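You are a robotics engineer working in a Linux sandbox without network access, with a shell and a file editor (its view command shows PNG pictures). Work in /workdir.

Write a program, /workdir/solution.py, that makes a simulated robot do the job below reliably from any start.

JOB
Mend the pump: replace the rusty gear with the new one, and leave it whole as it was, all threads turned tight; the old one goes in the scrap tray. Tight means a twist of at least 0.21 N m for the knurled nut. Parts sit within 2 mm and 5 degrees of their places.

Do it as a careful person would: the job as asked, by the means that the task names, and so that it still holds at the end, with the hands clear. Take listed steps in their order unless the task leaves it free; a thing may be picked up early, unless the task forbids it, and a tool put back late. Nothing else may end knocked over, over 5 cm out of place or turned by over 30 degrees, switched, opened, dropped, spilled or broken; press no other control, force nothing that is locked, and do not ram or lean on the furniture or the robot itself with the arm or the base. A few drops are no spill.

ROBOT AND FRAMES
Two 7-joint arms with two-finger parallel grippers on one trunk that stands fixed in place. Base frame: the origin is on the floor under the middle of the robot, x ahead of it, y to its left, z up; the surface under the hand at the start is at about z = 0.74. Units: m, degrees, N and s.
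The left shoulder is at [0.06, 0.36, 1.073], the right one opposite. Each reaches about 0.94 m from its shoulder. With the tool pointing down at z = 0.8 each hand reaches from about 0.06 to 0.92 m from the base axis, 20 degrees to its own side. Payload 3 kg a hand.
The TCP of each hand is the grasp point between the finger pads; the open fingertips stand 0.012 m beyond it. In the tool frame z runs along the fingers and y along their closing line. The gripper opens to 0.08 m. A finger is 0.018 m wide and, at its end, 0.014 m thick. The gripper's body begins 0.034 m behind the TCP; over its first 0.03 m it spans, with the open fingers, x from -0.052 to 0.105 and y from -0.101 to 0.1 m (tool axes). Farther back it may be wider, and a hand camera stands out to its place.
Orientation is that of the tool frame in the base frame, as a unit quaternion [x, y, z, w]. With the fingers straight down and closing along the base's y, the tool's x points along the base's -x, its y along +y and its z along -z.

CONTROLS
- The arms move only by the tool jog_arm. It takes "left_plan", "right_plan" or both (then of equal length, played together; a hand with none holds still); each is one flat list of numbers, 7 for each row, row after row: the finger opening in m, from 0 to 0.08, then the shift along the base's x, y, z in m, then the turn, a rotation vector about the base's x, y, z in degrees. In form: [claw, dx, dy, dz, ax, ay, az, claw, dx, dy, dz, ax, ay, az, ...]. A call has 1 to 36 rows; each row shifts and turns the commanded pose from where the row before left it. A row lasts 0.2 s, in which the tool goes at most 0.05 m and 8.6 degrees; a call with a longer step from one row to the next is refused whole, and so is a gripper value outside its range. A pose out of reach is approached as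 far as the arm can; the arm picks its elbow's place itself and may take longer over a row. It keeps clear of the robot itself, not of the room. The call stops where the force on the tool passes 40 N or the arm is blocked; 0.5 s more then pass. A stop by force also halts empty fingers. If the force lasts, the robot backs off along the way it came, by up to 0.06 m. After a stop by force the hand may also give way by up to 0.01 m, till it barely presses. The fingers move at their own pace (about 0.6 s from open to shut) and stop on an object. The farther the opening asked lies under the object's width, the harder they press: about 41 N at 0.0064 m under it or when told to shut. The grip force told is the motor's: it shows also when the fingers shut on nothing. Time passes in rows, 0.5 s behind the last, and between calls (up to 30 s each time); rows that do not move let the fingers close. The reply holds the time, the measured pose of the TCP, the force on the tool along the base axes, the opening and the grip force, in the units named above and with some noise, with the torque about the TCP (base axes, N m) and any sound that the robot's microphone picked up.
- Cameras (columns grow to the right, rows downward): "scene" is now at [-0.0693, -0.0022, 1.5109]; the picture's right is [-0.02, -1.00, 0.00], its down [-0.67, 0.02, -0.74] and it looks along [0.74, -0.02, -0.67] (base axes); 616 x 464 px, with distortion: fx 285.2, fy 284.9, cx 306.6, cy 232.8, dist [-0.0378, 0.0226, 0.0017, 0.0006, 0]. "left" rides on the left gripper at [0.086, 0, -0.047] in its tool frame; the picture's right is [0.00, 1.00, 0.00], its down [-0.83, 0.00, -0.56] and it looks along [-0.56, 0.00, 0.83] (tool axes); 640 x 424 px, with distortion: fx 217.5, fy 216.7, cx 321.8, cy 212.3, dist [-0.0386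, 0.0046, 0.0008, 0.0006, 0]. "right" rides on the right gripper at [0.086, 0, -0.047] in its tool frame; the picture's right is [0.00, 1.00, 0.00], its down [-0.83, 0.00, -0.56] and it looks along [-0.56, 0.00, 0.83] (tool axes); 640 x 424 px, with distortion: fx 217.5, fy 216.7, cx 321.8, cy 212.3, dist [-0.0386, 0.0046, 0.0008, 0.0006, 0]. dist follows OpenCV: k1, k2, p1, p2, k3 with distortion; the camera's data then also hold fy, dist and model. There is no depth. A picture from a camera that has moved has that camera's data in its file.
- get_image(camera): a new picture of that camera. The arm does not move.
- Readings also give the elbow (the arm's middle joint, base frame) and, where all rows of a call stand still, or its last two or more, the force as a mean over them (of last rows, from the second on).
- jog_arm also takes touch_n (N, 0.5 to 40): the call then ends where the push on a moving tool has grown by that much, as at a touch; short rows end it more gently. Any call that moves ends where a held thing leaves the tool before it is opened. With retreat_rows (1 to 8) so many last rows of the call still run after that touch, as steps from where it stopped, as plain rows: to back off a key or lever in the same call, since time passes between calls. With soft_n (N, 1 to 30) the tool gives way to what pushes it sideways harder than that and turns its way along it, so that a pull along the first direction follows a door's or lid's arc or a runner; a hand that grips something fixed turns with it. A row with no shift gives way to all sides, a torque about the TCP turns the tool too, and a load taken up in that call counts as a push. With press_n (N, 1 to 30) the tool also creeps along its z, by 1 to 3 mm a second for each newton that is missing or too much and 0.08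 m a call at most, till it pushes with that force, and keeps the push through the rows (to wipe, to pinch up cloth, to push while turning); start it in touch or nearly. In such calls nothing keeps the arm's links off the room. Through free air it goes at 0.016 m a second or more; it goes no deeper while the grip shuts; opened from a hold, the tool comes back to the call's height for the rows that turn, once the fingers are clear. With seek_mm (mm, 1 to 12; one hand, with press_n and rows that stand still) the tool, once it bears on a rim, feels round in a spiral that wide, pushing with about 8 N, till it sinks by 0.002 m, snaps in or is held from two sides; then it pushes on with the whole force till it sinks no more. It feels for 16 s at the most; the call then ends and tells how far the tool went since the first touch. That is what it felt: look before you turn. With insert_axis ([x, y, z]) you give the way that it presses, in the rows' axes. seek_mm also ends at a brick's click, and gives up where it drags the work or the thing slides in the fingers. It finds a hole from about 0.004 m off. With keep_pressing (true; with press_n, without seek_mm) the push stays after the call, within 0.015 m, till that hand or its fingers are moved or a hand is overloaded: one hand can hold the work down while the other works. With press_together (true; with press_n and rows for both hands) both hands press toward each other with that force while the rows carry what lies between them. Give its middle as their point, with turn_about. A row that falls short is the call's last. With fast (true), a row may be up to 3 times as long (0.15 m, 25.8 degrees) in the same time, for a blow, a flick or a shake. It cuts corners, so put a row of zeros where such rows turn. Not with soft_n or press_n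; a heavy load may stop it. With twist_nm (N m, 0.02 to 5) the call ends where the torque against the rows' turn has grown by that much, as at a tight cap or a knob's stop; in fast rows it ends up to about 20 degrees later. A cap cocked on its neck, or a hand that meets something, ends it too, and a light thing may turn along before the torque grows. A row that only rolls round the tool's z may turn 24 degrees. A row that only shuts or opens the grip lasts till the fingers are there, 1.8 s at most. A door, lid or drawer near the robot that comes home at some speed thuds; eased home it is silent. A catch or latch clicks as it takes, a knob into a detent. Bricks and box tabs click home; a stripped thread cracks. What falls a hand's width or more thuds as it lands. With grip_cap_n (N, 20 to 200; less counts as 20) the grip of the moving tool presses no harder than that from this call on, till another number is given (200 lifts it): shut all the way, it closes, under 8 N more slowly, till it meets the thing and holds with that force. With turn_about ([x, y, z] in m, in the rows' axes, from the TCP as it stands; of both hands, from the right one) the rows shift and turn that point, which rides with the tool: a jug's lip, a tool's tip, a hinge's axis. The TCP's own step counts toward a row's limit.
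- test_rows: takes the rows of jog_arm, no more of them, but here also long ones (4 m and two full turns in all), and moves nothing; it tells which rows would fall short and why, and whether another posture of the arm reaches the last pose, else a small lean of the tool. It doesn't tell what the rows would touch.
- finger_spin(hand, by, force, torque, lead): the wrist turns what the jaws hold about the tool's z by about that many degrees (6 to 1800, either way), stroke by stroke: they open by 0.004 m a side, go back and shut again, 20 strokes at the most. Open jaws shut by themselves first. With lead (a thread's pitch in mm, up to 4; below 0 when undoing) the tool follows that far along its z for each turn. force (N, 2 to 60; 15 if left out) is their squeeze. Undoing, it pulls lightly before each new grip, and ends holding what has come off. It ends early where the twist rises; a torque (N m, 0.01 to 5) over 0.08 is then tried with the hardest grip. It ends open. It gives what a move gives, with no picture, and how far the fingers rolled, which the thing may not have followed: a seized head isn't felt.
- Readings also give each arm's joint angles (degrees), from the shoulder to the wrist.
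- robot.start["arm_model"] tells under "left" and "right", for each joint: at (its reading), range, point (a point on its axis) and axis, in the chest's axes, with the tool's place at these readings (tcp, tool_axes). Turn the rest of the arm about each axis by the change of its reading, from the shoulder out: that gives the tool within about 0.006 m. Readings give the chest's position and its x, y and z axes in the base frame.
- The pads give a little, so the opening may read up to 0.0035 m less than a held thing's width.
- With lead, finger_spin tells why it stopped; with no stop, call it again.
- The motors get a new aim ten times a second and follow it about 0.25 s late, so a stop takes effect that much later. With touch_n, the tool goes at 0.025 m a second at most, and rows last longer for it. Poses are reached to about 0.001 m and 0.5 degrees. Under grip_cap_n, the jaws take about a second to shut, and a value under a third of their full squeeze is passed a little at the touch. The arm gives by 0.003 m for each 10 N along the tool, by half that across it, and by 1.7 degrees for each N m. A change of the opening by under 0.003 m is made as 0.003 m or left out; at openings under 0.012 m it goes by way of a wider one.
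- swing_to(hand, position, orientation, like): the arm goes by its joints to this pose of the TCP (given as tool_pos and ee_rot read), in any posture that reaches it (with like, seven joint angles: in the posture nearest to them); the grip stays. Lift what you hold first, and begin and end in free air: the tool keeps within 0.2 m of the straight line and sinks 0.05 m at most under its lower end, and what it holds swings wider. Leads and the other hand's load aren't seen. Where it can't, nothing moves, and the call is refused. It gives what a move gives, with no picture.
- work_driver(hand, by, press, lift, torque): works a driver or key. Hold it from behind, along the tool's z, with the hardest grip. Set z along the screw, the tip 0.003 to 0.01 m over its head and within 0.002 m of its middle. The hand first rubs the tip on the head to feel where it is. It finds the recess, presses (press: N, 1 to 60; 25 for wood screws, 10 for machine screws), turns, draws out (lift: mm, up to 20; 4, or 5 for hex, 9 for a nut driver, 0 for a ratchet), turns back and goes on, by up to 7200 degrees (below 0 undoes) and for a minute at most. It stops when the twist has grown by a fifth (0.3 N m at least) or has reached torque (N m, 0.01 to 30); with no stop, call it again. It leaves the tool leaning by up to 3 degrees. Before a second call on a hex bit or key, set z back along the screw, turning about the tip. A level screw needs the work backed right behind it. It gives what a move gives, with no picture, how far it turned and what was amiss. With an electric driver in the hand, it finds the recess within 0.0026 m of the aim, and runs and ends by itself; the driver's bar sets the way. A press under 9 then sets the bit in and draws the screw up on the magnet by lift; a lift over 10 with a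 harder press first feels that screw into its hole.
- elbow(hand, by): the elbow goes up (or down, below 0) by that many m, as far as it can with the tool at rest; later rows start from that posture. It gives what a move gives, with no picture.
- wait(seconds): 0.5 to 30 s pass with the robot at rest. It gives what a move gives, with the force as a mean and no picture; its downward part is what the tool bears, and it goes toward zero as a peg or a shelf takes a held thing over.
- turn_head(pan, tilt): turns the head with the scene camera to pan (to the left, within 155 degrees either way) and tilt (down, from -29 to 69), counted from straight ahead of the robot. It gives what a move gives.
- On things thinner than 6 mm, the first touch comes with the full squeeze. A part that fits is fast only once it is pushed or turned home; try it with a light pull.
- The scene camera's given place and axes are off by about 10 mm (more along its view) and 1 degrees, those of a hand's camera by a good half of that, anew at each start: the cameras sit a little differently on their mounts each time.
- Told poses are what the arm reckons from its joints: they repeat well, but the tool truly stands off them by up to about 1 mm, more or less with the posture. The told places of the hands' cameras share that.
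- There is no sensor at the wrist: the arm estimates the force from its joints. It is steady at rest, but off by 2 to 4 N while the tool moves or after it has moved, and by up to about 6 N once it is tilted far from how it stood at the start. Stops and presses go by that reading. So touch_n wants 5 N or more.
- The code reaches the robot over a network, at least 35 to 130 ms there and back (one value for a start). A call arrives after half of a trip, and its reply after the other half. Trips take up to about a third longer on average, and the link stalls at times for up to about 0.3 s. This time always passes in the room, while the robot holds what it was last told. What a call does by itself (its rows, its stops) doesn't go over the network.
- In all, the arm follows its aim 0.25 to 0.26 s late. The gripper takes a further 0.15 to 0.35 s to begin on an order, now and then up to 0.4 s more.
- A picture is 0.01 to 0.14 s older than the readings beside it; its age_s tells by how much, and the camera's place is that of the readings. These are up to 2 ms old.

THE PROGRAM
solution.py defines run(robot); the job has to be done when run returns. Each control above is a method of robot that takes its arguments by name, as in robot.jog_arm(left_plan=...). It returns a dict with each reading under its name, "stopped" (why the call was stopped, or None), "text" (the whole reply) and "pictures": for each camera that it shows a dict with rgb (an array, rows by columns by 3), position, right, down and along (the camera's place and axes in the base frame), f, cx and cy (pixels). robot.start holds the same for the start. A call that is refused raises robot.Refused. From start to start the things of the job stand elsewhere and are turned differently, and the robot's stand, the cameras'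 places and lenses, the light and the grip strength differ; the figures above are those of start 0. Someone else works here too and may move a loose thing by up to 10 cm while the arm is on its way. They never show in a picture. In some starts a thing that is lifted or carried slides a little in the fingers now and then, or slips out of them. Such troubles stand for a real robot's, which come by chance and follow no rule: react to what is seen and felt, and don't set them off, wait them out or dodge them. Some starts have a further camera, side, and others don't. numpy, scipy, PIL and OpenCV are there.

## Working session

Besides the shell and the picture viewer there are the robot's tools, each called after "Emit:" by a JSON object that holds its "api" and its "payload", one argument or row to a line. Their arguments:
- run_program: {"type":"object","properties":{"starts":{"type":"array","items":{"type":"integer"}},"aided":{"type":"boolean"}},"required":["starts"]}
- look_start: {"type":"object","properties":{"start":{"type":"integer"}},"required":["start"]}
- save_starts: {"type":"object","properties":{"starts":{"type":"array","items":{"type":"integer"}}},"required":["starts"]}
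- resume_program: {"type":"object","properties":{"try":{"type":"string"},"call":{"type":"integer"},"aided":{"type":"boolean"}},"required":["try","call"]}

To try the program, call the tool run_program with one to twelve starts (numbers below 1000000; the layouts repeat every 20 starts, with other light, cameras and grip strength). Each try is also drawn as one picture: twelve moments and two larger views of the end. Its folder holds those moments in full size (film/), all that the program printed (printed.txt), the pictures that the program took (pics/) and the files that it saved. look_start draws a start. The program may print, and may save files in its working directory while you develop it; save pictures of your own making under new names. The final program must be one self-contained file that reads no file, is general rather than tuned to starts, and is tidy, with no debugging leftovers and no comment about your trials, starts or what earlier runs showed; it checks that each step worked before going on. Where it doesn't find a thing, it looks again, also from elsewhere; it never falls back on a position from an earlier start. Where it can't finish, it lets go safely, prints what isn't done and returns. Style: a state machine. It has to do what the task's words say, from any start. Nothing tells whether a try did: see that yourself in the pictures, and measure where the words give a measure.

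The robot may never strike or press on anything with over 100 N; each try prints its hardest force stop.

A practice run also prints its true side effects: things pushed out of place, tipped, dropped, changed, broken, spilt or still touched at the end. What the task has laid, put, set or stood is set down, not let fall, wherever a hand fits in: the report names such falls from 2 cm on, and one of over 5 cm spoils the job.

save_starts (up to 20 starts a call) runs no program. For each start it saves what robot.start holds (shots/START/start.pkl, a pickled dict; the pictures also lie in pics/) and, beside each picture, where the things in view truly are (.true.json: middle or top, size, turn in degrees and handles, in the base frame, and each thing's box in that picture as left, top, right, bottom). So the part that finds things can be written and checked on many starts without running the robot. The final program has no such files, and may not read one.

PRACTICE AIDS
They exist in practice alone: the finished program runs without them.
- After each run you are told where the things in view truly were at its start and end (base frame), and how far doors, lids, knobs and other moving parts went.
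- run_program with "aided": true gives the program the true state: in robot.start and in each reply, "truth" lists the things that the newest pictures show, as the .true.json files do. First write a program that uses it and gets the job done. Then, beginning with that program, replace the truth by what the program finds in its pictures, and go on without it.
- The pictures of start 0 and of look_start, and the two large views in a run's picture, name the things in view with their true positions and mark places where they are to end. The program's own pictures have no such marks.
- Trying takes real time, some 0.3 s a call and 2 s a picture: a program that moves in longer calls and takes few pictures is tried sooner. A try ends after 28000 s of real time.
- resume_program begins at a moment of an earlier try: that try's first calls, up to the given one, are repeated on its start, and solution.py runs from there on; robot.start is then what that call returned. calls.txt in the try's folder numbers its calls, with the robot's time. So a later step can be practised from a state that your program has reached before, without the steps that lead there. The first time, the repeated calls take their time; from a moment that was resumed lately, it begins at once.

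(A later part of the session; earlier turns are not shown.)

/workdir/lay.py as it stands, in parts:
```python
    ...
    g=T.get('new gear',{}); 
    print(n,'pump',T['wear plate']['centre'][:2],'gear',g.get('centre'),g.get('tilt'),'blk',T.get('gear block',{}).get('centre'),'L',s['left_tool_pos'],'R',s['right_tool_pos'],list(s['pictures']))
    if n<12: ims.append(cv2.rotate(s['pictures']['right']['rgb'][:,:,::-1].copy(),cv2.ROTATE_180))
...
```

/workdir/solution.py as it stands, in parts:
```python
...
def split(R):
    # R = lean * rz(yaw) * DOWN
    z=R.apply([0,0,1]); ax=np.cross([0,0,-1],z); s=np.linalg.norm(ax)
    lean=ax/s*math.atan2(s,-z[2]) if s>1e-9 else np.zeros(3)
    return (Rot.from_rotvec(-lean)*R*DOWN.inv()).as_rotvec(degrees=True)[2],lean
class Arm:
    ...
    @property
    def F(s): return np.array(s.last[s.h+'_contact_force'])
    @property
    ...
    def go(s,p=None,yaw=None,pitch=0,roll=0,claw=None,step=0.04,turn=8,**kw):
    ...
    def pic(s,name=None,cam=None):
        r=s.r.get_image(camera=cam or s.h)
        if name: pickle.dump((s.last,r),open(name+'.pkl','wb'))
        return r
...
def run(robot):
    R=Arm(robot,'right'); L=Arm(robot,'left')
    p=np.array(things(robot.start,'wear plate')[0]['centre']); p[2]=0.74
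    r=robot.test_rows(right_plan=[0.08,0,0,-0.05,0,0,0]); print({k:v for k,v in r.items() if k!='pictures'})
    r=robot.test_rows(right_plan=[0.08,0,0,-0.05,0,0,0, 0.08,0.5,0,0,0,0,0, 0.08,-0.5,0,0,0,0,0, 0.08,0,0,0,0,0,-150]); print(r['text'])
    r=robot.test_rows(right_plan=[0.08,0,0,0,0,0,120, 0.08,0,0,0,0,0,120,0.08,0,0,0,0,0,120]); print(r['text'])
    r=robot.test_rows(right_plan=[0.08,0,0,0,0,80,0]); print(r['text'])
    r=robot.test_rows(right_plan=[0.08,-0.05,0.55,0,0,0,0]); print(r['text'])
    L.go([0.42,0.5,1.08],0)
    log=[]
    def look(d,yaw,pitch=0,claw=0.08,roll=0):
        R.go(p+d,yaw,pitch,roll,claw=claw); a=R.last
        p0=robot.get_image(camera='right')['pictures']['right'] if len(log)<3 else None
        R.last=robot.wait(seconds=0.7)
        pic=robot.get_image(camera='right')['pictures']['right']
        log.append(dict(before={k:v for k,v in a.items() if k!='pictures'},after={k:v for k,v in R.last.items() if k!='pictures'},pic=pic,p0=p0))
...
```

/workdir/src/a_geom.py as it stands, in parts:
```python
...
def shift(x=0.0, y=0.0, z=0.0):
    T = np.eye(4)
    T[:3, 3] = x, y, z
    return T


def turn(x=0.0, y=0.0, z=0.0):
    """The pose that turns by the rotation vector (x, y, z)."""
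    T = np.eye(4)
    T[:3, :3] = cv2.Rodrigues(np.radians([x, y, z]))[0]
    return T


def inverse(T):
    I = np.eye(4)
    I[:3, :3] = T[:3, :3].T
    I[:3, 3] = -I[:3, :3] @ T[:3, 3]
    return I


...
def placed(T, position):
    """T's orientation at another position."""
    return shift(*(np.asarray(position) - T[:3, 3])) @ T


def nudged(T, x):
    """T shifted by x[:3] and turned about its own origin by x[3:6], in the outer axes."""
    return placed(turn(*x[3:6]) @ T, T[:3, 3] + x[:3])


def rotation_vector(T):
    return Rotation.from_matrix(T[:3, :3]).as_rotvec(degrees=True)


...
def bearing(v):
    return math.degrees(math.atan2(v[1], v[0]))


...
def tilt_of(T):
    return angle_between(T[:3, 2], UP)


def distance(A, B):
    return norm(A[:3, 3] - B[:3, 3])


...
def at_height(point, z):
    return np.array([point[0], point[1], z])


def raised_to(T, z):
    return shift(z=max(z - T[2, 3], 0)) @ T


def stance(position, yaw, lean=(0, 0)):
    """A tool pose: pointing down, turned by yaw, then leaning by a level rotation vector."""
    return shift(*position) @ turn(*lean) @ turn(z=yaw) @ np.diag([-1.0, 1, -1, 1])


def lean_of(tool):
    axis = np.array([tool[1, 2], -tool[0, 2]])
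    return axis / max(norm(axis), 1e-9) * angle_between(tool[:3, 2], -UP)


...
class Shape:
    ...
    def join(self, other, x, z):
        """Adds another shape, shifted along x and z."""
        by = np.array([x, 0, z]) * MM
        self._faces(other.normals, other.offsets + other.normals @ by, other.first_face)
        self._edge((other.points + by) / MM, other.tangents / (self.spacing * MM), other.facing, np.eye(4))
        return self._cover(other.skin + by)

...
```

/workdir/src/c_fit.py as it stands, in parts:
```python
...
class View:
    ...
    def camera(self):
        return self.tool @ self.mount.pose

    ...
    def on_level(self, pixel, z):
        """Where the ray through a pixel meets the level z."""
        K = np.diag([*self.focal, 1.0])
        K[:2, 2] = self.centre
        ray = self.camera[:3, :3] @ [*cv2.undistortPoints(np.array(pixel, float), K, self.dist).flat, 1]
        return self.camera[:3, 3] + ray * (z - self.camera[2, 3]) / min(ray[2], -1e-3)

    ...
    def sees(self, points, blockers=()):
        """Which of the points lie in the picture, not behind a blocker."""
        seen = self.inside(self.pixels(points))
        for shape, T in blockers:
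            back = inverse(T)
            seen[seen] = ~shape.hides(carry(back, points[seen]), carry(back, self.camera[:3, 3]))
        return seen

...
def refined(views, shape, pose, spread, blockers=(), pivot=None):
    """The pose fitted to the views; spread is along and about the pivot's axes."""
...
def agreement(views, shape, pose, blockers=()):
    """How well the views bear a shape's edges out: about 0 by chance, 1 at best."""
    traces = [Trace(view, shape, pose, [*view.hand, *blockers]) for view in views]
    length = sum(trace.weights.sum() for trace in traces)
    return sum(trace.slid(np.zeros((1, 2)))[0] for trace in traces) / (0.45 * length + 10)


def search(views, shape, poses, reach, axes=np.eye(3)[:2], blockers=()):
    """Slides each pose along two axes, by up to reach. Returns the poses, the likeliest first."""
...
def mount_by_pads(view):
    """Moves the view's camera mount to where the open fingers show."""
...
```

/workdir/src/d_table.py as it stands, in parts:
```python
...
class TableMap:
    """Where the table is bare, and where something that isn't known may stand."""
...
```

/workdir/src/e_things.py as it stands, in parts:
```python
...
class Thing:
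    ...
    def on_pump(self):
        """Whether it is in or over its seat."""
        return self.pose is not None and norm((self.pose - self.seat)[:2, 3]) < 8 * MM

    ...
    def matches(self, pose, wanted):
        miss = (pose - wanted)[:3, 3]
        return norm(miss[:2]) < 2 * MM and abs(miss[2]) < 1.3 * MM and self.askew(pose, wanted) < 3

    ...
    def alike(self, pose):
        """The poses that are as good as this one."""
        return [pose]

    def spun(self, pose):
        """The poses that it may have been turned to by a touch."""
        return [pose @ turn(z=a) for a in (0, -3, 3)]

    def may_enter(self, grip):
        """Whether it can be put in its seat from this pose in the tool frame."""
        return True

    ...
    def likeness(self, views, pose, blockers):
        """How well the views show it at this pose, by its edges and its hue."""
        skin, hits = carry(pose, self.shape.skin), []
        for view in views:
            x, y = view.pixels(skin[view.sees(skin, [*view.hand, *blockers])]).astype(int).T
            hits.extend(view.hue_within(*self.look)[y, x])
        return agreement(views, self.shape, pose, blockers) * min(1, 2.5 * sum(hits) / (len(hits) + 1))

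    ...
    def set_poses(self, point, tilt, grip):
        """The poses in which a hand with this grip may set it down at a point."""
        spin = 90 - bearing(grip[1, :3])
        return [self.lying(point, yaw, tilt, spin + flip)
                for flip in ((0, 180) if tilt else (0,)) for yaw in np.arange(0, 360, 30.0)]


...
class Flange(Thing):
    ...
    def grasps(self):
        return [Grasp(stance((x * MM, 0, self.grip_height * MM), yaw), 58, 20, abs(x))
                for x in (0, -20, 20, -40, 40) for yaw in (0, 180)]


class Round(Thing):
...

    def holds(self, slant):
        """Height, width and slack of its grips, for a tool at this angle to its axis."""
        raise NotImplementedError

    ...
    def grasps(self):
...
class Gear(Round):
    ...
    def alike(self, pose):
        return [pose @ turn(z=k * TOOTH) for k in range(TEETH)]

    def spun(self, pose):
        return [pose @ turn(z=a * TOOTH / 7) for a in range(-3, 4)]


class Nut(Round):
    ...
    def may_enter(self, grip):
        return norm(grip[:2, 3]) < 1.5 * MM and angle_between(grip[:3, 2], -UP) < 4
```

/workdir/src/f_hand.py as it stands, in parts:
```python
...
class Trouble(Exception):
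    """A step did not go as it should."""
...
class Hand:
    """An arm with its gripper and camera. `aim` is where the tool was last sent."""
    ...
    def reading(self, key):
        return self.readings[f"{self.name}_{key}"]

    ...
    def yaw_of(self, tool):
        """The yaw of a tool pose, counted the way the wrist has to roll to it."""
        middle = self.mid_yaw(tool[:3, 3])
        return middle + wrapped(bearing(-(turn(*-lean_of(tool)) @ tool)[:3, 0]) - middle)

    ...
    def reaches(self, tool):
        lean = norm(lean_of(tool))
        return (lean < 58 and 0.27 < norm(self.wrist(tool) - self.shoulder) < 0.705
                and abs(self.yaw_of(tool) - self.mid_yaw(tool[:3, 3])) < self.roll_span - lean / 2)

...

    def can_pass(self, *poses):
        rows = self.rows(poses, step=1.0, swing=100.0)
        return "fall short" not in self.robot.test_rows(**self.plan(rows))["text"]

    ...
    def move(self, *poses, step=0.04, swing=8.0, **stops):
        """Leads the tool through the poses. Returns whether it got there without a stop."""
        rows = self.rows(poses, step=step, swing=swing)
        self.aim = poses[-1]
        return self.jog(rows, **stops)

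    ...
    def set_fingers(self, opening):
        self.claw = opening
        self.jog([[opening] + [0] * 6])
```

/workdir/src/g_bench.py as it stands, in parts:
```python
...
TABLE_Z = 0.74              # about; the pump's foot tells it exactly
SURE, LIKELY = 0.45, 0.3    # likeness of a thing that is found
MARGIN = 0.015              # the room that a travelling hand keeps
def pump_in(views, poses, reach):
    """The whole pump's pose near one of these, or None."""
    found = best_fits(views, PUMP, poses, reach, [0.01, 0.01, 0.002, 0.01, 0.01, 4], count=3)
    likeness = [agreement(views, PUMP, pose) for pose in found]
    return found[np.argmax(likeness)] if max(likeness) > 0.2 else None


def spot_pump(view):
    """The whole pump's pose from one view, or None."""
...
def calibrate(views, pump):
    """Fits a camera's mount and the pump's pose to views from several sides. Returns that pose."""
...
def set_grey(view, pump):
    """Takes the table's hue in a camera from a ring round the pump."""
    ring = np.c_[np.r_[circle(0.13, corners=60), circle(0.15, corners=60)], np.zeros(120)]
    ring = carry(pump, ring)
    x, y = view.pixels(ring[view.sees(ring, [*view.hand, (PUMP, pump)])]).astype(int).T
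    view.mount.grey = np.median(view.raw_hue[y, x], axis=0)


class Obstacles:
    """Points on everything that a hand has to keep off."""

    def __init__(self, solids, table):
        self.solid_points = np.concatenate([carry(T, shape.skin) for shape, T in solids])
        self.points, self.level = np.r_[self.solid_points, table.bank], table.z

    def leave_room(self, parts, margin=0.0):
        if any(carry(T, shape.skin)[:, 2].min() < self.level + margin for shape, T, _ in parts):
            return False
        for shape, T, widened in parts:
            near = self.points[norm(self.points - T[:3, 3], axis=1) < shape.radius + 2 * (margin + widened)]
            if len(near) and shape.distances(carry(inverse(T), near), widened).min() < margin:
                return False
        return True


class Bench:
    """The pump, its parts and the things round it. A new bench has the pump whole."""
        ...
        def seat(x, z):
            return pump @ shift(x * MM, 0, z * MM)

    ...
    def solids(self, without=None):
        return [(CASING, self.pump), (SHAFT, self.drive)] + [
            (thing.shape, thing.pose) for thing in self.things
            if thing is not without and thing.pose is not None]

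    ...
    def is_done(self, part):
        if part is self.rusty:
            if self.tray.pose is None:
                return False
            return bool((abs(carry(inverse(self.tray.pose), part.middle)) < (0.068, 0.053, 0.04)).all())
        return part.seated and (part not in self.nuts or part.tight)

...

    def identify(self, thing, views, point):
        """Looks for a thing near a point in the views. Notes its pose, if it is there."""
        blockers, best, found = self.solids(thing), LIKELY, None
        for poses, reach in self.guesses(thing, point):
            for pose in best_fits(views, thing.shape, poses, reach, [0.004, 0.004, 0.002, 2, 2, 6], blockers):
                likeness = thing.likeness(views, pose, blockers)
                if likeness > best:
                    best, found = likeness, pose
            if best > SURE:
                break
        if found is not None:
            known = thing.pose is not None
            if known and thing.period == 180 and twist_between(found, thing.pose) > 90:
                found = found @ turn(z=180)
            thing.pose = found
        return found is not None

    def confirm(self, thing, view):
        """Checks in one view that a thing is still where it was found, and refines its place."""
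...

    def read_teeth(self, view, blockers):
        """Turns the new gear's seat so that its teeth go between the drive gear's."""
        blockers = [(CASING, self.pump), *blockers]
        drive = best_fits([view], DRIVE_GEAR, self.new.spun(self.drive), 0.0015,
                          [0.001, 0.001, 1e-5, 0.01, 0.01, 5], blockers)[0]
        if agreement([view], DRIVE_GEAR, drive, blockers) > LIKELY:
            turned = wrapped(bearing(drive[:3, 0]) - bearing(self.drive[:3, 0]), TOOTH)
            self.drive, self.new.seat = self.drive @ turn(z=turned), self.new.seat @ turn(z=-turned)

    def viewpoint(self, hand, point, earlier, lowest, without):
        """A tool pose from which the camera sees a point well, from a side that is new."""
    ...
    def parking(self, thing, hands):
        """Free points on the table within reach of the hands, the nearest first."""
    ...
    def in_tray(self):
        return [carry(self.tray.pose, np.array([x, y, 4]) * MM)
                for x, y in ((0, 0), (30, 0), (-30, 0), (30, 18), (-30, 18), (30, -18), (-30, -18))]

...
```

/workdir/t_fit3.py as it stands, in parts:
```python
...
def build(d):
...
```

```bash
cd /workdir && sed -i 's/if max(likeness) > 0.2 else None/if max(likeness) > 0.33 else None/' src/g_bench.py && cat > src/h_worker.py <<'E'
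# ----------------------------------------------------------------------------
# The two hands at the bench: one works, the other waits aside
# ----------------------------------------------------------------------------

HIGH = TABLE_Z + 0.32       # a hand at this height passes over everything


class Worker:
    """Travels and looks. `hands` has the hand that is nearer to the pump first."""

    def __init__(self, robot):
        self.hands = [Hand(robot, name) for name in ("right", "left")]
        self.hand = self.hands[0]
        self.bench = None

    def parts(self, tool):
        """The working hand's solids at a pose, with what it holds."""
        hand = self.hand
        if hand.load is None:
            return hand.parts(tool, hand.claw)
        return [*hand.parts(tool, hand.gap), (hand.load.shape, tool @ hand.grip, 0)]

    def above(self, tool):
        """The lowest pose over this one at which the hand has room to travel."""
        obstacles = self.bench.obstacles(self.hand.load)
        for rise in np.arange(0, 0.3, 0.003):
            if obstacles.leave_room(self.parts(shift(z=rise) @ tool), MARGIN):
                break
        return shift(z=rise) @ tool

    def travel(self, target):
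        """Takes the hand to a pose by the lowest way that has room."""
        hand, obstacles = self.hand, self.bench.obstacles(self.hand.load)
        for z in np.arange(min(hand.aim[2, 3], target[2, 3], HIGH), HIGH + 0.01, 0.01):
            start, end = raised_to(hand.aim, z), raised_to(target, z)
            way = hand.way(start, end, step=0.015, swing=10)
            if all(obstacles.leave_room(self.parts(pose), MARGIN - 0.003) for pose in way):
                break
        hand.go(start, end, target)

    def stand_aside(self, hand):
        """Takes an empty hand up and out to its own side."""
        aside = at_height(hand.shoulder + (0.33, math.copysign(0.2, hand.shoulder[1]), 0), HIGH)
        start = hand.aim
        if norm(start[:3, 3] - aside) > 0.01:
            inward = 0.12 * (aside - start[:3, 3]) / norm(aside - start[:3, 3])
            hand.move(shift(z=0.08) @ start, raised_to(shift(*inward) @ start, HIGH), stance(aside, 0))

    def take_over(self, hand):
        for other in self.hands:
            if other is not hand:
                self.stand_aside(other)
        self.hand = hand

    def look_at(self, point, count, lowest=0.09, without=None):
        """Views of a point from different sides; fewer, if there is no room for them."""
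        self.hand.claw, views = OPEN, []
        for _ in range(count):
            tool = self.bench.viewpoint(self.hand, point, views, lowest, without)
            if tool is not None:
                self.travel(tool)
                views.append(self.hand.look())
        return views

    def study(self, point, count, lowest=0.09, without=None):
        """As look_at, with the other hand if the point is far from this one."""
        def span(hand):
            return norm((point - hand.shoulder)[:2])

        if span(self.hand) > 0.82:
            self.take_over(min(self.hands, key=span))
        return self.look_at(point, count, lowest, without)

    def first_views(self):
        """Views from where the hands stand, and then from high up all over the table."""
        views = [hand.look() for hand in self.hands]
        for view in views:
            mount_by_pads(view)
            view.mount.grey = np.median(view.raw_hue, axis=(0, 1))
        yield from views
        for hand in self.hands:
            self.take_over(hand)
            for x, y, yaw in ((0.45, 0.3, 0), (0.55, 0.1, 0), (0.55, 0.4, 0), (0.6, 0.2, 90), (0.6, 0.2, -90)):
                hand.go(raised_to(hand.aim, HIGH), stance((x, math.copysign(y, hand.shoulder[1]), HIGH), yaw))
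                yield hand.look()

    def survey(self):
        """Measures the pump, both cameras and the table. Returns the views that it took."""
        pumps, views = {}, []
        for hand in reversed(self.hands):
            self.take_over(hand)
            pump = self.bench.pump
            own_side = pump[:3, 3] + (0, math.copysign(0.14, hand.shoulder[1]), 0)
            wide = self.look_at(own_side, 1, HIGH - TABLE_Z - 0.02)
            close = self.look_at(pump[:3, 3] + 0.115 * UP, 3, 0.05)
            poses = [pump @ turn(z=a + b) for a in (0, 180) for b in (-4, -2, 0, 2, 4)]
            pump = pump_in(close, poses, 0.02) if len(close) == 3 else None
            if pump is None:
                raise Trouble("the pump does not show from close by")
            pumps[hand] = calibrate(close, pump)
            set_grey(close[0], pumps[hand])
            views += wide + close
        self.bench = Bench(pumps[self.hand])
        for hand in self.hands:
            error = self.bench.pump[:3, 3] - pumps[hand][:3, 3]
            hand.mount.offset, hand.aim = hand.mount.offset + error, shift(*error) @ hand.aim
        return views

    def lookouts(self):
        """Points from over which the whole table can be searched."""
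        middle = self.bench.pump[:3, 3]
        return [middle + (x, y, 0.02) for y in (-0.14, 0.14, -0.38, 0.38) for x in (-0.12, 0.12)]

    def locate(self, thing, leads):
        """Finds a thing by the leads, then by what shows near them, then all over the table."""
        bench, lookouts, visited = self.bench, self.lookouts(), []
        while (leads or lookouts) and len(visited) < 16:
            if leads:
                point = leads.pop(0)
                views = self.study(at_height(point, point[2] + thing.shape.middle[2]), 2, 0.07, thing)
                if views and bench.identify(thing, views, point):
                    for view in views:
                        bench.table.add(view, bench.solids())
                    return
                visited.append(point)
            else:
                views = self.study(lookouts.pop(0), 2, 0.16, thing)
            if views:
                near = views[0].on_level(views[0].centre, bench.table.z)
                leads += [p for p in bench.leads(thing, views) if norm(p - near) < 0.3][:2]
            leads = [p for p in leads if all(norm((p - q)[:2]) > 0.015 for q in visited)]
        raise Trouble(f"the {thing.name} is not to be found")

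    def look_at_load(self):
        """Measures how the load sits in the fingers now. Returns the view."""
        hand, thing = self.hand, self.hand.load
        view, blockers = hand.look(), self.bench.solids(thing)
        poses = [view.tool @ turn(y=a) @ grip for a in (0, -4, 4, -9, 9, -15, 15, -22, 22, -30, 30)
                 for grip in thing.spun(hand.grip)]
        pose = search([view], thing.shape, poses, 0.015, view.tool[:3, (0, 2)].T, blockers)[0][1]
        pose = refined([view], thing.shape, pose, [0.003, 0.0005, 0.003, 0.5, 4, 2], blockers, view.tool)
        if thing.likeness([view], pose, blockers) < LIKELY:
            raise Trouble(f"the {thing.name} does not show in the fingers")
        hand.grip = inverse(view.tool) @ pose
        thing.pose = pose
        return view
E
cat > src/i_job.py <<'E'
# ----------------------------------------------------------------------------
# The job, as a state machine
# ----------------------------------------------------------------------------

MOST_TROUBLES, MOST_ERRANDS = 14, 32
SNUG, TIGHT = 0.2, 0.38     # twists (N m) that end the running down and the tightening of a nut
NUDGES = ((0, 0, 0), (0, 0, 0), (0.8, 0, 4), (-0.8, 0, -4), (0, 0.8, 0), (0, -0.8, 0))  # mm, mm, degrees


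class State(Enum):
    FIND_PUMP = auto()
    SURVEY = auto()
    CHOOSE = auto()
    LOCATE = auto()
    PLAN = auto()
    GRASP = auto()
    UNSCREW = auto()
    LIFT = auto()
    CARRY = auto()
    LOWER = auto()
    SCREW = auto()
    TIGHTEN = auto()
    RELEASE = auto()
    RECOVER = auto()
    PUT_DOWN = auto()
    CLEAR = auto()
    END = auto()


class Goal(Enum):
    SEAT = "its seat"
    TRAY = "the tray"
    TABLE = "the table"


class Job(Worker):
    """Each state is the method of its name, which returns the next state.

    An errand takes one part to one goal: CHOOSE, LOCATE, PLAN, GRASP, (UNSCREW,) LIFT, CARRY,
    LOWER, (SCREW, TIGHTEN,) RELEASE, LOCATE. Trouble in any state leads to RECOVER.
    """

    def __init__(self, robot):
        super().__init__(robot)
        self.refusal = robot.Refused
        self.surveyed = False
        self.troubles = self.errands = self.misses = 0
        self.seen = set()               # the things that were found since anything was touched
        self.part = self.goal = self.grasp_used = self.target = None
        self.points, self.tilt = [], 0  # where and how the part may be set down
        self.giving_up_load = False

    def run(self):
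        state = State.FIND_PUMP
        while state is not State.END:
            try:
                state = getattr(self, state.name.lower())()
            except (Trouble, self.refusal) as trouble:
                print(f"Trouble in {state.name}: {trouble}")
                self.troubles += 1
                state = State.END if state is State.CLEAR else State.RECOVER
        self.report()

    def report(self):
        if not self.surveyed:
            print("Not done: the pump could not be measured, and nothing was touched.")
            return
        undone = [part.name for part in self.bench.parts if not self.bench.is_done(part)]
        if undone:
            print("Not done: not in place, or not tight:", ", ".join(undone))
        else:
            print("Done: the new gear is in, the pump is whole and tight, the rusty gear is in the tray.")

    # Getting to know the bench

    def find_pump(self):
        for view in self.first_views():
            pump = spot_pump(view)
            if pump is not None:
                self.hands.sort(key=lambda hand: norm(pump[:3, 3] - hand.shoulder))
                self.bench = Bench(pump)
                set_grey(view, pump)
                self.bench.table.add(view, self.bench.solids())
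                return State.SURVEY
        return State.CLEAR

    def survey(self):
        views, bench = self.measure(), self.bench
        for view in views:
            bench.table.add(view, bench.solids())
        for thing in (bench.tray, bench.block):
            any(bench.identify(thing, nearest_views(views, point), point)
                for point in bench.leads(thing, views)[:3])
        bench.table = TableMap(bench.pump[:3, 3])
        for view in views:
            bench.table.add(view, bench.solids())
        self.find(bench.new, bench.leads(bench.new, views)[:3])
        self.surveyed = True
        return State.CHOOSE

    def choose(self):
        """Takes the first part that isn't where it belongs, or what has to come off before it."""
        bench = self.bench
        undone = [part for part in bench.parts if not bench.is_done(part)]
        if not undone or self.errands >= MOST_ERRANDS:
            return State.CLEAR
        part = undone[0]
        covered = part not in bench.nuts and (part.on_pump or part is not bench.rusty)
        over = [other for other in bench.parts[bench.parts.index(part) + 1:] if covered and other.on_pump]
        if over:
            self.part, self.goal = over[-1], Goal.TABLE
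        else:
            self.part, self.goal = part, Goal.TRAY if part is bench.rusty else Goal.SEAT
        if self.goal is Goal.TRAY and bench.tray.pose is None:
            self.find(bench.tray, [])
        return State.PLAN if self.part in self.seen else State.LOCATE

    def locate(self):
        self.find(self.part, [self.part.middle])
        self.seen.add(self.part)
        return State.CHOOSE

    # Planning an errand

    def choices(self, grip):
        """The sets of poses that the part may be taken to with a grip, the best set first."""
        part = self.part
        if self.goal is Goal.SEAT:
            return [part.alike(part.entry)] if part.may_enter(grip) else []
        return (part.set_poses(point, self.tilt, grip) for point in self.points)

    def landing(self, hand, tool, grip, obstacles):
        """The pose to take the part to from a tool pose, or None."""
        screwing = self.goal is Goal.SEAT and self.part in self.bench.nuts
        yaw = 360 if screwing else hand.yaw_of(tool)
        return self.bench.landing(hand, grip, self.grasp_used.opening, self.choices(grip), yaw, obstacles)

    def stages(self):
        """The goal, and then ways to bring the part into a better position on the table."""
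        bench, part = self.bench, self.part
        tilts = [tilt for tilt in part.rests if tilt < tilt_of(part.pose) + 15]
        if self.goal is Goal.SEAT:
            yield Goal.SEAT, [], 0
        if self.goal is Goal.TRAY:
            yield from ((Goal.TRAY, bench.in_tray(), tilt) for tilt in tilts)
        hands = self.hands if part is bench.rusty else self.hands[:1]
        points = bench.parking(part, self.hands if self.goal is not Goal.TABLE else hands)
        yield from ((Goal.TABLE, points or bench.parking(part, hands), tilt) for tilt in tilts)

    def plan(self):
        """Finds a hand and a grasp that take the part to its goal, or a stage nearer to it."""
        part = self.part
        before, after = self.bench.obstacles(), self.bench.obstacles(part)
        for self.goal, self.points, self.tilt in list(self.stages()):
            for hand in self.hands:
                def cost(grasp):
                    return grasp.drawback + abs(hand.yaw_of(part.pose @ grasp.tool) - hand.yaw_of(hand.aim)) / 20

                for self.grasp_used in sorted(part.grasps(), key=cost):
                    if self.will_do(hand, before, after):
                        self.errands += 1
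                        print(f"The {hand.name} hand takes the {part.name} to {self.goal.value}.")
                        return State.GRASP
        raise Trouble(f"no hand can take the {part.name} as it lies")

    def will_do(self, hand, before, after):
        grasp = self.grasp_used
        pick = self.part.pose @ grasp.tool
        if not (hand.reaches(pick) and before.leave_room(hand.parts(pick, grasp.opening))):
            return False
        landing = self.landing(hand, pick, inverse(grasp.tool), after)
        if landing is None:
            return False
        self.take_over(hand)
        return hand.can_pass(pick, landing @ grasp.tool)

    # Taking, carrying and putting

    def grasp(self):
        hand, part, grasp = self.hand, self.part, self.grasp_used
        hand.claw = grasp.opening
        self.travel(self.above(part.pose @ grasp.tool))
        self.seen.clear()
        if not self.bench.confirm(part, hand.look()):
            print(f"The {part.name} is no longer where it was.")
            self.errands -= 0.5
            return State.LOCATE
        if part in self.bench.nuts and part.on_pump:
            part.pose = part.upright_on_stud()
        tool = part.pose @ grasp.tool
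        hand.go(raised_to(tool, hand.aim[2, 3]))
        hand.move(tool, step=0.004, touch_n=8)
        if distance(hand.pose, tool) > 2.5 * MM:
            raise Trouble(f"the fingers met something on the way to the {part.name}")
        hand.go(tool)
        self.close_on_part()
        if part in self.bench.nuts and part.on_pump:
            return State.SCREW if self.goal is Goal.SEAT and not part.jammed else State.UNSCREW
        hand.load, hand.grip = part, inverse(grasp.tool)
        return State.LIFT

    def close_on_part(self):
        self.hand.set_fingers(0.0)
        if not -4.5 * MM < self.hand.gap - self.grasp_used.width < 2.5 * MM:
            raise Trouble(f"the fingers shut to {self.hand.gap / MM:.1f} mm on the {self.part.name}")

    def check_hold(self):
        if self.hand.gap < self.grasp_used.width - 6 * MM:
            raise Trouble(f"the {self.part.name} slipped out of the fingers")

    def lift(self):
        self.misses = 0
        self.hand.go(self.above(self.hand.aim), step=0.008)
        self.check_hold()
        return State.CARRY

    def aim_at_goal(self):
        """Takes the load over its goal. Returns the tool pose in which it gets there."""
        hand = self.hand
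        self.target = self.landing(hand, hand.aim, hand.grip, self.bench.obstacles(self.part))
        if self.target is None:
            raise Trouble(f"the {self.part.name} cannot be put in {self.goal.value} as it is held")
        x, y, spin = NUDGES[self.misses]
        spin *= self.part is self.bench.new
        tool = nudged(self.target, np.array([x * MM, y * MM, 0, 0, 0, spin])) @ inverse(hand.grip)
        self.travel(self.above(tool))
        self.check_hold()
        return tool

    def carry(self):
        bench = self.bench
        self.aim_at_goal()
        view = self.look_at_load()
        if self.goal is Goal.SEAT and self.part is bench.new:
            bench.read_teeth(view, [(GEAR, bench.new.pose)])
        if self.goal is Goal.TRAY and not bench.confirm(bench.tray, view):
            bench.tray.pose = None
            raise Trouble("the tray is no longer where it was")
        return State.LOWER

    def lower(self):
        """Lowers the load till it touches, and looks whether it is then where it should be."""
        hand, part = self.hand, self.part
        tool = self.aim_at_goal()
        hand.move(shift(z=-2 * MM) @ tool, step=0.002, touch_n=6)
        self.check_hold()
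        self.look_at_load()
        if self.goal is not Goal.SEAT:
            if part.pose[2, 3] > self.target[2, 3] + 3 * MM:
                raise Trouble(f"the {part.name} met something above {self.goal.value}")
            return State.RELEASE
        if part.matches(part.pose, self.target):
            return State.SCREW if part in self.bench.nuts else State.RELEASE
        self.misses += 1
        print(f"The {part.name} stops {(part.pose - self.target)[2, 3] / MM:.1f} mm above its place.")
        if self.misses == len(NUDGES):
            raise Trouble(f"the {part.name} does not go in")
        hand.go(self.above(hand.aim), step=0.008)
        return State.CARRY

    def release(self):
        hand = self.hand
        hand.set_fingers(self.grasp_used.opening)
        hand.load, self.giving_up_load = None, False
        hand.claw = OPEN
        clear = self.above(hand.aim)
        hand.claw = self.grasp_used.opening
        hand.go(clear, step=0.015)
        return State.LOCATE

    # The nuts

    def nut_grip(self, yaw):
        """The tool pose on the nut's head at a yaw."""
        return stance(self.part.pose[:3, 3] + self.grasp_used.tool[2, 3] * UP, yaw)

    def stroke_ends(self):
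        """The least and the greatest yaw at which the fingers have room to open round the nut."""
        hand, obstacles = self.hand, self.bench.obstacles(self.part)
        head = self.part.seat[:3, 3] + self.grasp_used.tool[2, 3] * UP
        yaws = [yaw for yaw in hand.yaws(head, 5)
                if obstacles.leave_room(hand.parts(stance(head, yaw), self.grasp_used.opening))]
        if len(yaws) < 20:
            raise Trouble(f"there is no room to turn the {self.part.name}")
        return yaws[0], yaws[-1]

    def wind(self, yaw, **manner):
        """Turns the gripped nut till the tool has a yaw, going along with the thread.

        Returns whether it got there without a stop.
        """
        hand, nut = self.hand, self.part

        def rise(to):
            return max((to - start) / 360 * PITCH, min((nut.seat - nut.pose)[2, 3], 0))

        start = hand.yaw_of(hand.aim)
        free = hand.move(stance(at_height(nut.seat[:3, 3], hand.aim[2, 3] + rise(yaw)), yaw), **manner)
        nut.pose = shift(z=rise(hand.yaw_of(hand.aim))) @ nut.pose
        return free

    def regrip(self, yaw):
        """Takes the nut anew at a yaw; the open fingers go back above the drive shaft."""
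        hand, over = self.hand, shift(z=10 * MM)
        hand.set_fingers(self.grasp_used.opening)
        hand.load = None
        hand.move(over @ self.nut_grip(hand.yaw_of(hand.aim)), step=0.015)
        hand.go(over @ self.nut_grip(yaw), swing=22)
        hand.go(self.nut_grip(yaw), step=0.015)
        self.close_on_part()

    def comes_off(self):
        """Pulls lightly at the gripped nut."""
        hand = self.hand
        start = hand.aim
        hand.move(shift(z=7 * MM) @ start, step=0.0015, touch_n=8)
        if hand.pose[2, 3] > start[2, 3] + 3.5 * MM:
            return True
        hand.move(start)
        return False

    def unscrew(self):
        hand, nut = self.hand, self.part
        least, greatest = self.stroke_ends()
        nut.tight = False
        for _ in range(14):
            if not self.wind(greatest, swing=22):
                raise Trouble(f"the {nut.name} does not turn")
            if (nut.pose - nut.entry)[2, 3] > -1.5 * PITCH and self.comes_off():
                hand.load, hand.grip = nut, inverse(self.grasp_used.tool)
                nut.jammed = False
                return State.LIFT
            nut.pose = shift(z=min((nut.entry - nut.pose)[2, 3], 0)) @ nut.pose
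            self.regrip(least)
        raise Trouble(f"the {nut.name} does not come off")

    def screw(self):
        """Runs the nut down, slowly over the last turns, till it is snug."""
        nut = self.part
        least, greatest = self.stroke_ends()
        nut.pose, nut.jammed, early_stops = nut.upright_on_stud(), True, 0
        for _ in range(14):
            height = (nut.pose - nut.seat)[2, 3]
            stopped = not self.wind(least, swing=22 if height > 1.5 * PITCH else 7, twist_nm=SNUG)
            self.regrip(greatest)
            if stopped and (nut.pose - nut.seat)[2, 3] < PITCH:
                return State.TIGHTEN
            early_stops += stopped
            if early_stops > 3:
                break
        raise Trouble(f"the {nut.name} does not run down")

    def tighten(self):
        hand, nut = self.hand, self.part
        if self.wind(hand.yaw_of(hand.aim) - 60, swing=2, twist_nm=TIGHT):
            self.troubles += 0.5
            return State.SCREW if self.troubles < MOST_TROUBLES else State.RELEASE
        nut.tight, nut.jammed = True, False
        return State.RELEASE

    # When things go wrong, and at the end

    def recover(self):
        hand, bench = self.hand, self.bench
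        self.seen.clear()
        hand.aim = hand.pose
        if hand.load is not None:
            self.part.pose = hand.pose @ hand.grip
            if hand.gap < self.grasp_used.width - 6 * MM:
                hand.load = None
            elif self.giving_up_load or self.troubles >= MOST_TROUBLES:
                return State.PUT_DOWN
            else:
                self.giving_up_load = True
                self.goal, self.points, self.tilt = Goal.TABLE, bench.parking(self.part, self.hands[:1])[1:], 0
                return State.LIFT
        if self.troubles >= MOST_TROUBLES:
            return State.CLEAR
        if not self.surveyed:
            return State.FIND_PUMP
        return State.RELEASE if hand.claw < OPEN else State.CHOOSE

    def put_down(self):
        """Sets the load on a free spot by touch alone, or where it is if the hand cannot leave."""
        hand = self.hand
        try:
            for point in self.bench.parking(self.part, [hand])[:1]:
                self.travel(self.above(shift(*at_height(point - self.part.middle, 0)) @ hand.aim))
        except Trouble as trouble:
            print(f"Trouble in PUT_DOWN: {trouble}")
        hand.move(placed(hand.aim, at_height(hand.aim[:3, 3], self.bench.table.z)), step=0.003, touch_n=6)
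        self.part.pose = hand.pose @ hand.grip
        return State.RELEASE

    def clear(self):
        if self.hand.claw == 0:
            self.hand.set_fingers(self.grasp_used.opening)
        self.take_over(None)
        return State.END


def run(robot):
    Job(robot).run()
E
python3 - <<'E'
def sub(f,a,b,c=1):
    s=open(f).read(); assert a in s,(f,a); open(f,'w').write(s.replace(a,b,c))
sub('/workdir/src/h_worker.py','def survey(self):','def measure(self):')
sub('/workdir/src/h_worker.py','def locate(self, thing, leads):','def find(self, thing, leads):')
sub('/workdir/src/g_bench.py','''class Obstacles:''','''def nearest_views(views, point):
    """The three nearest views that have a point in sight."""
    views = [view for view in views if view.sees(point[None], view.hand)[0]]
    return sorted(views, key=lambda view: norm(view.camera[:3, 3] - point))[:3]


class Obstacles:''')
sub('/workdir/src/e_things.py','''    def holds(self, slant):
        return [(26.5''','''    def upright_on_stud(self):
        """Its pose, set right on the stud's axis."""
        return self.seat @ shift(z=(self.pose - self.seat)[2, 3]) @ turn(
            z=bearing(self.pose[:3, 0]) - bearing(self.seat[:3, 0]))

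    def holds(self, slant):
        return [(26.5''')
E
cat > dbg.py <<'E'


# ======================= development only =======================
import time as _time, pickle as _pickle, traceback as _tb
np.set_printoptions(precision=1,suppress=True,linewidth=220)
_LOG=open('log.txt','w',buffering=1); _J=[None]; _T0=_time.time(); _TRUTH={}; _N=[0]; _print=print
def log(*a):
    t=max(h.readings['time'] for h in _J[0].hands) if _J[0] else 0
    _print(f'{t:6.1f}',*a,file=_LOG)
def print(*a):
    _print(*a); log('>>',*a)
def _p(T):
    return f'({T[0,3]*1e3:.1f},{T[1,3]*1e3:.1f},{T[2,3]*1e3:.1f}) tilt {tilt_of(T):.1f} yaw {bearing(T[:3,0]):.1f}'
def _t(h,T):
    return f'({T[0,3]*1e3:.1f},{T[1,3]*1e3:.1f},{T[2,3]*1e3:.1f}) yaw {h.yaw_of(T):.1f} lean {lean_of(T)}'
def _truth(thing):
    key={'cover':'pump cover','tray':'scrap tray','block':'gear block'}.get(thing.name,'knurled nut' if 'nut' in thing.name else thing.name)
    c=[t for t in _TRUTH.get('now',[]) if t['name']==key and 'centre' in t]
    if not c or thing.pose is None: return ''
    t=min(c,key=lambda t:norm(np.array(t['centre'])-thing.middle))
    return f" | truth-est {(np.array(t['centre'])-thing.middle)*1e3} tilt {t['tilt']} yaw {t['yaw']}"
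def _wrap(cls,name,after):
    f=getattr(cls,name)
    def g(self,*a,**k):
        t=_time.process_time(); r=f(self,*a,**k); after(self,r,_time.process_time()-t,*a,**k); return r
    setattr(cls,name,g)
def _state(name):
    f=getattr(Job,name)
    def g(self):
        _J[0]=self; log('==',name.upper(),self.part.name if self.part else '',self.goal.name if self.goal else '',f'real {_time.time()-_T0:.0f} cpu {_time.process_time():.0f} call {_N[0]}')
        return f(self)
    setattr(Job,name,g)
for _s in State:
    if _s is not State.END: _state(_s.name.lower())
def _jog(h,r,dt,rows,**k):
    if 'truth' in h.readings: _TRUTH['now']=h.readings['truth']
    snd=[x for x in h.readings['text'].split('\n') if 'sound' in x.lower() or 'heard' in x.lower()]
    log('   jog',h.name[0],len(rows),k or '',_t(h,h.pose),'gap',round(h.gap*1e3,1),'F',np.array(h.reading('contact_force')),'err',(h.pose-h.aim)[:3,3]*1e3,'' if r else 'STOP '+h.readings['stopped'][:110],*snd)
_wrap(Hand,'jog',_jog)
_wrap(Hand,'can_pass',lambda h,r,dt,*p:log('   can_pass',h.name,r,*[_t(h,T) for T in p]))
_SC=[]
_wrap(Thing,'likeness',lambda s,r,dt,views,pose,bl:_SC.append(f'{r:.2f}/{agreement(views,s.shape,pose,bl):.2f}@{tilt_of(pose):.0f}'))
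def _sc():
    s=' '.join(_SC); _SC.clear(); return s
_wrap(Bench,'identify',lambda b,r,dt,th,views,pt:log('  identify',th.name,r,_p(th.pose) if r else pt*1e3,_sc(),f'{dt:.1f}s',_truth(th) if r else '', f'seat-miss {(th.pose-th.seat)[:3,3]*1e3}' if r and th.seat is not None and th.on_pump else ''))
_wrap(Bench,'confirm',lambda b,r,dt,th,v:log('  confirm',th.name,r,_p(th.pose),_sc(),_truth(th)))
_wrap(Bench,'read_teeth',lambda b,r,dt,*a:log('  teeth',bearing(b.drive[:3,0])))
_wrap(Bench,'leads',lambda b,r,dt,th,v:log('  leads',th.name,*[p[:2]*1e3 for p in r[:6]],f'{dt:.1f}s'))
_wrap(Worker,'measure',lambda w,r,dt:log('  pump',_p(w.bench.pump),*[(h.name,(h.mount.pose-h.mount.told)[:3,3]*1e3,h.mount.offset*1e3,h.mount.grey*100) for h in w.hands]))
_lal=Worker.look_at_load
def _look_at_load(self):
    g=self.hand.grip
    try: return _lal(self)
    finally:
        n=self.hand.grip; log('  load',self.hand.load.name,'grip change',(n-g)[:3,3]*1e3,rotation_vector(n@inverse(g)),_p(self.hand.load.pose),_sc(),_truth(self.hand.load), 'target-miss',(self.hand.load.pose-self.target)[:3,3]*1e3)
Worker.look_at_load=_look_at_load
class _R:
    def __init__(s,r): s._r=r; s.start=r.start; s.Refused=r.Refused
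    def __getattr__(s,n):
        def f(**k):
            _N[0]+=1; r=getattr(s._r,n)(**k)
            if 'truth' in r: _TRUTH['now']=r['truth']
            if n=='get_image': log('   pic',_N[0],k['camera'])
            if n=='test_rows' and 'fall short' in r['text']: log('   ',r['text'][:200].replace('\n',' '))
            return r
        return f
def _look(h,v,dt):
    _META[_N[0]]=dict(told=v.told,gap=v.gap,mount=v.mount.pose,mtold=v.mount.told,offset=v.mount.offset,grey=v.mount.grey,hand=h.name,grip=h.grip,
        things={t.name:t.pose for t in _J[0].bench.things} if _J[0].bench else None,pump=_J[0].bench.pump if _J[0].bench else None)
    _pickle.dump(_META,open('meta.pkl','wb'))
_META={}; _wrap(Hand,'look',_look)
def run(robot):
    try: Job(_R(robot)).run()
    except Exception: log(_tb.format_exc()); raise
E
cat > build.sh <<'E'
#!/bin/bash
# build.sh [dbg]
cd /workdir
python3 - "$1" <<'P'
import glob,sys
s='\n\n'.join(open(f).read().rstrip('\n')+'\n' for f in sorted(glob.glob('src/*.py')))
if sys.argv[1]: s+=open('dbg.py').read()
compile(s,'s','exec'); open('solution.py','w').write(s); print(len(s.split('\n')),'lines')
P
E
chmod +x build.sh; ./build.sh dbg; python3 -m pyflakes solution.py 2>&1 | head
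```

```text
1834 lines
python3.13: No module named pyflakes
```

Emit:
{"api": "run_program", "payload": {
  "starts": [2],
  "aided": true
}}

```text
start 2: the program crashed; ended at 63 s after 32 calls; force stops 0; side effects: none; picture: runs/013_start2/film.png
truly, at the start (base frame, m): drive gear middle [0.63, -0.081, 0.798], turned -90.0 degrees; new gear middle [0.57, -0.302, 0.767], turned 82.0 degrees; wear plate middle [0.63, -0.1, 0.798], turned -90.0 degrees; pump cover middle [0.63, -0.1, 0.813], turned -90.0 degrees; knurled nut middle [0.63, -0.042, 0.832], turned -90.0 degrees; knurled nut middle [0.63, -0.158, 0.832], turned -90.0 degrees; scrap top [0.68, 0.2, 0.744], turned -90.0 degrees; scrap tray middle [0.68, 0.2, 0.755], turned -90.0 degrees; gear block middle [0.69, -0.34, 0.752], turned -90.0 degrees; gear pump leaflet middle [0.914, -0.156, 0.873], turned -102.0 degrees
truly, at the end (base frame, m): drive gear middle [0.63, -0.081, 0.798], turned -90.0 degrees; new gear middle [0.57, -0.302, 0.767], turned 82.0 degrees; wear plate middle [0.63, -0.1, 0.798], turned -90.0 degrees; pump cover middle [0.63, -0.1, 0.813], turned -90.0 degrees; knurled nut middle [0.63, -0.042, 0.832], turned -90.0 degrees; knurled nut middle [0.63, -0.158, 0.832], turned -90.0 degrees; scrap top [0.68, 0.2, 0.744], turned -90.0 degrees; gear block middle [0.69, -0.34, 0.752], turned -90.0 degrees; gear pump leaflet middle [0.914, -0.156, 0.873], turned -102.0 degrees; scrap tray middle [0.68, 0.2, 0.755], turned -90.0 degrees
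Traceback (most recent call last):
  File "solution.py", line 1832, in run
    try: Job(_R(robot)).run()
         ~~~~~~~~~~~~~~~~~~^^
  File "solution.py", line 1413, in run
    state = getattr(self, state.name.lower())()
  File "solution.py", line 1790, in g
    return f(self)
  File "solution.py", line 1449, in survey
    for point in bench.leads(thing, views)[:3])
                 ~~~~~~~~~~~^^^^^^^^^^^^^^
  File "solution.py", line 1784, in g
    t=_time.process_time(); r=f(self,*a,**k); after(self,r,_time.process_time()-t,*a,**k); return r
                              ~^^^^^^^^^^^^^
  File "solution.py", line 1103, in leads
    return [p for p in found if self.table.room_at(circle(thing.size, *p[:2])).max() > 0.01]
                                ~~~~~~~~~~~~~~~~~~^^^^^^^^^^^^^^^^^^^^^^^^^^^^
  File "solution.py", line 665, in room_at
    index = np.round((points - self.cells[0, 0])[..., :2] / CELL).astype(int)
                      ~~~~~~~^~~~~~~~~~~~~~~~~~
ValueError: operands could not be broadcast together with shapes (28,2) (3,)
```

```bash
cd /workdir && sed -i 's/index = np.round((points - self.cells\[0, 0\])\[..., :2\] \/ CELL)/index = np.round((points[..., :2] - self.cells[0, 0, :2]) \/ CELL)/' src/d_table.py && ./build.sh dbg && cut -c1-230 runs/013_start2/log.txt | head -50
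```

```text
1834 lines
   0.0    pic 1 right
   0.0    pic 2 left
   0.0 == FIND_PUMP   real 1 cpu 1 call 2
   0.0    pic 3 right
   0.0    pic 4 left
   0.0 == SURVEY   real 4 cpu 3 call 4
   8.1    jog r 23  (389.6,-559.3,1060.1) yaw -0.0 lean [ 0.  -0.1] gap 80.0 F [ 1.3  0.3 -0.7] err [-0.4  0.6  0.1] 
  11.5    jog l 14  (628.1,40.7,1041.9) yaw 2.9 lean [ 0.  -0.2] gap 80.0 F [2.2 1.7 2.4] err [ 0.  -0.8  0.4] 
  12.6    jog l 2  (628.4,42.0,1041.9) yaw 2.6 lean [-0.   0.1] gap 80.0 F [2.6 1.1 2.4] err [0.3 0.5 0.4] 
  13.6    jog l 2  (627.9,42.3,1040.7) yaw 2.6 lean [0.1 0.1] gap 80.0 F [2.1 0.9 2.4] err [-0.2  0.8 -0.8] 
  13.6    pic 9 left
  16.7    jog l 12  (627.9,-98.2,905.6) yaw -6.8 lean [ 0.1 -0. ] gap 80.0 F [1.  2.6 2.8] err [-0.2  0.3 -0.9] 
  17.7    jog l 2  (628.6,-98.5,906.9) yaw -7.3 lean [ 0.1 -0. ] gap 80.0 F [0.1 1.4 1.4] err [ 0.5 -0.   0.4] 
  18.8    jog l 2  (627.8,-98.4,906.9) yaw -6.8 lean [ 0.1 -0. ] gap 80.0 F [1.1 1.6 1.6] err [-0.3  0.1  0.4] 
  18.8    pic 13 left
  26.1    jog l 33  (596.1,-72.6,906.3) yaw -212.0 lean [ 0.1 -0.4] gap 80.0 F [ 1.4  0.3 -0.1] err [-0.9  0.8 -0.2] 
  27.1    jog l 2  (597.3,-73.6,906.4) yaw -212.2 lean [0.1 0.1] gap 80.0 F [0.4 0.3 1.2] err [ 0.3 -0.2 -0.1] 
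  27.1    pic 16 left
  30.7    jog l 14  (597.6,-74.1,906.7) yaw -160.9 lean [-0.2  0.3] gap 80.0 F [ 1.3  1.7 -0.7] err [ 0.6 -0.7  0.2] 
  31.7    jog l 2  (597.3,-73.2,906.6) yaw -160.9 lean [-0.2 -0. ] gap 80.0 F [ 0.7  0.8 -0.1] err [0.3 0.2 0.1] 
  31.7    pic 19 left
  40.9    jog l 36  (390.1,561.4,1059.6) yaw -0.2 lean [-0.2  0. ] gap 80.0 F [ 1.4 -1.   0.9] err [ 0.1  1.3 -0.4] 
  45.1    jog r 18  (627.3,-238.3,1040.9) yaw 5.7 lean [0.1 0.1] gap 80.0 F [ 1.1 -0.8 -0.3] err [-0.8  0.2 -0.6] 
  46.1    jog r 2  (628.2,-238.5,1041.9) yaw 5.7 lean [0.1 0.1] gap 80.0 F [ 1.4 -0.4 -0.4] err [ 0.1 -0.   0.4] 
  46.1    pic 23 right
  49.3    jog r 12  (628.5,-98.3,907.2) yaw 18.3 lean [ 0. -0.] gap 80.0 F [ 0.5 -0.9  1.2] err [0.4 0.2 0.7] 
  50.2    jog r 2  (628.0,-98.3,906.8) yaw 18.3 lean [ 0. -0.] gap 80.0 F [ 1.1 -0.9  1.5] err [-0.1  0.2  0.3] 
  50.2    pic 26 right
  57.0    jog r 30  (590.7,-114.7,906.1) yaw 197.8 lean [ 0.1 -0.2] gap 80.0 F [1.  0.7 0. ] err [-1.   0.5 -0.4] 
  58.0    jog r 2  (591.6,-114.8,906.9) yaw 198.3 lean [0.2 0.4] gap 80.0 F [-0.1  0.5  0.7] err [-0.1  0.4  0.4] 
  58.0    pic 29 right
  61.6    jog r 14  (592.0,-115.2,906.6) yaw 147.2 lean [0.1 0.1] gap 80.0 F [ 1.1 -1.4  0.6] err [0.3 0.  0.1] 
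  62.6    jog r 2  (592.0,-115.2,906.6) yaw 146.6 lean [0.2 0.2] gap 80.0 F [ 0.8 -1.1  0.2] err [0.3 0.  0.1] 
  62.6    pic 32 right
  62.6   pump (629.9,-99.3,740.1) tilt 0.0 yaw 90.1 ('right', array([3. , 2.5, 1.3]), array([0., 0., 0.]), array([-7.2,  1.9], dtype=float32)) ('left', array([ 3.8, -7.9, -1.4]), array([-0. ,  0.5,  0.8]), array([-5.7, -0.1], dtyp
  62.6 Traceback (most recent call last):
  File "solution.py", line 1832, in run
    try: Job(_R(robot)).run()
         ~~~~~~~~~~~~~~~~~~^^
  File "solution.py", line 1413, in run
    state = getattr(self, state.name.lower())()
  File "solution.py", line 1790, in g
    return f(self)
  File "solution.py", line 1449, in survey
    for point in bench.leads(thing, views)[:3])
                 ~~~~~~~~~~~^^^^^^^^^^^^^^
  File "solution.py", line 1784, in g
    t=_time.process_time(); r=f(self,*a,**k); after(self,r,_time.process_time()-t,*a,**k); return r
                              ~^^^^^^^^^^^^^
  File "solution.py", line 1103, in leads
```

Emit:
{"api": "run_program", "payload": {
  "starts": [2],
  "aided": true
}}

```text
start 2: the program ran to its end; ended at 1293 s after 645 calls; force stops 0; side effects: none; picture: runs/014_start2/film.png
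truly, at the start (base frame, m): drive gear middle [0.63, -0.081, 0.798], turned -90.0 degrees; new gear middle [0.57, -0.302, 0.767], turned 82.0 degrees; wear plate middle [0.63, -0.1, 0.798], turned -90.0 degrees; pump cover middle [0.63, -0.1, 0.813], turned -90.0 degrees; knurled nut middle [0.63, -0.042, 0.832], turned -90.0 degrees; knurled nut middle [0.63, -0.158, 0.832], turned -90.0 degrees; scrap top [0.68, 0.2, 0.744], turned -90.0 degrees; scrap tray middle [0.68, 0.2, 0.755], turned -90.0 degrees; gear block middle [0.69, -0.34, 0.752], turned -90.0 degrees; gear pump leaflet middle [0.914, -0.156, 0.873], turned -102.0 degrees
truly, at the end (base frame, m): drive gear middle [0.63, -0.081, 0.798], turned -90.0 degrees; new gear middle [0.63, -0.119, 0.786], turned 76.0 degrees; wear plate middle [0.55, -0.11, 0.774], turned -13.0 degrees; pump cover middle [0.511, 0.1, 0.751], turned -90.0 degrees; knurled nut middle [0.492, -0.038, 0.756], turned 8.0 degrees; knurled nut middle [0.478, -0.054, 0.752], turned -63.0 degrees; rusty gear middle [0.662, 0.171, 0.771], turned -165.0 degrees; scrap top [0.68, 0.2, 0.744], turned -90.0 degrees
The right hand takes the shaft-side nut to the table.
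The right hand takes the far nut to the table.
The right hand takes the cover to the table.
The right hand takes the wear plate to the table.
Trouble in CARRY: the right hand was stopped: stopped in row 7 (right hand): the held thing left the tool; the commanded pose is now the measured one
The right hand takes the rusty gear to the tray.
The right hand takes the new gear to its seat.
Trouble in CARRY: the right hand was stopped: stopped in row 4 (right hand): the held thing left the tool; the commanded pose is now the measured one
The right hand takes the new gear to its seat.
The new gear stops 21.0 mm above its place.
Trouble in LOWER: the new gear does not show in the fingers
The right hand takes the new gear to its seat.
Trouble in PLAN: no hand can take the wear plate as it lies
Trouble in PLAN: no hand can take the wear plate as it lies
Trouble in PLAN: no hand can take the wear plate as it lies
Trouble in PLAN: no hand can take the wear plate as it lies
Trouble in PLAN: no hand can take the wear plate as it lies
Trouble in PLAN: no hand can take the wear plate as it lies
Trouble in PLAN: no hand can take the wear plate as it lies
Trouble in PLAN: no hand can take the wear plate as it lies
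The right hand takes the wear plate to its seat.
Trouble in CARRY: the right hand was stopped: stopped in row 14 (right hand): the held thing left the tool; the commanded pose is now the measured one
Trouble in LOCATE: the wear plate is not to be found
Trouble in LOCATE: the wear plate is not to be found
Not done: not in place, or not tight: wear plate, cover, far nut, shaft-side nut
```

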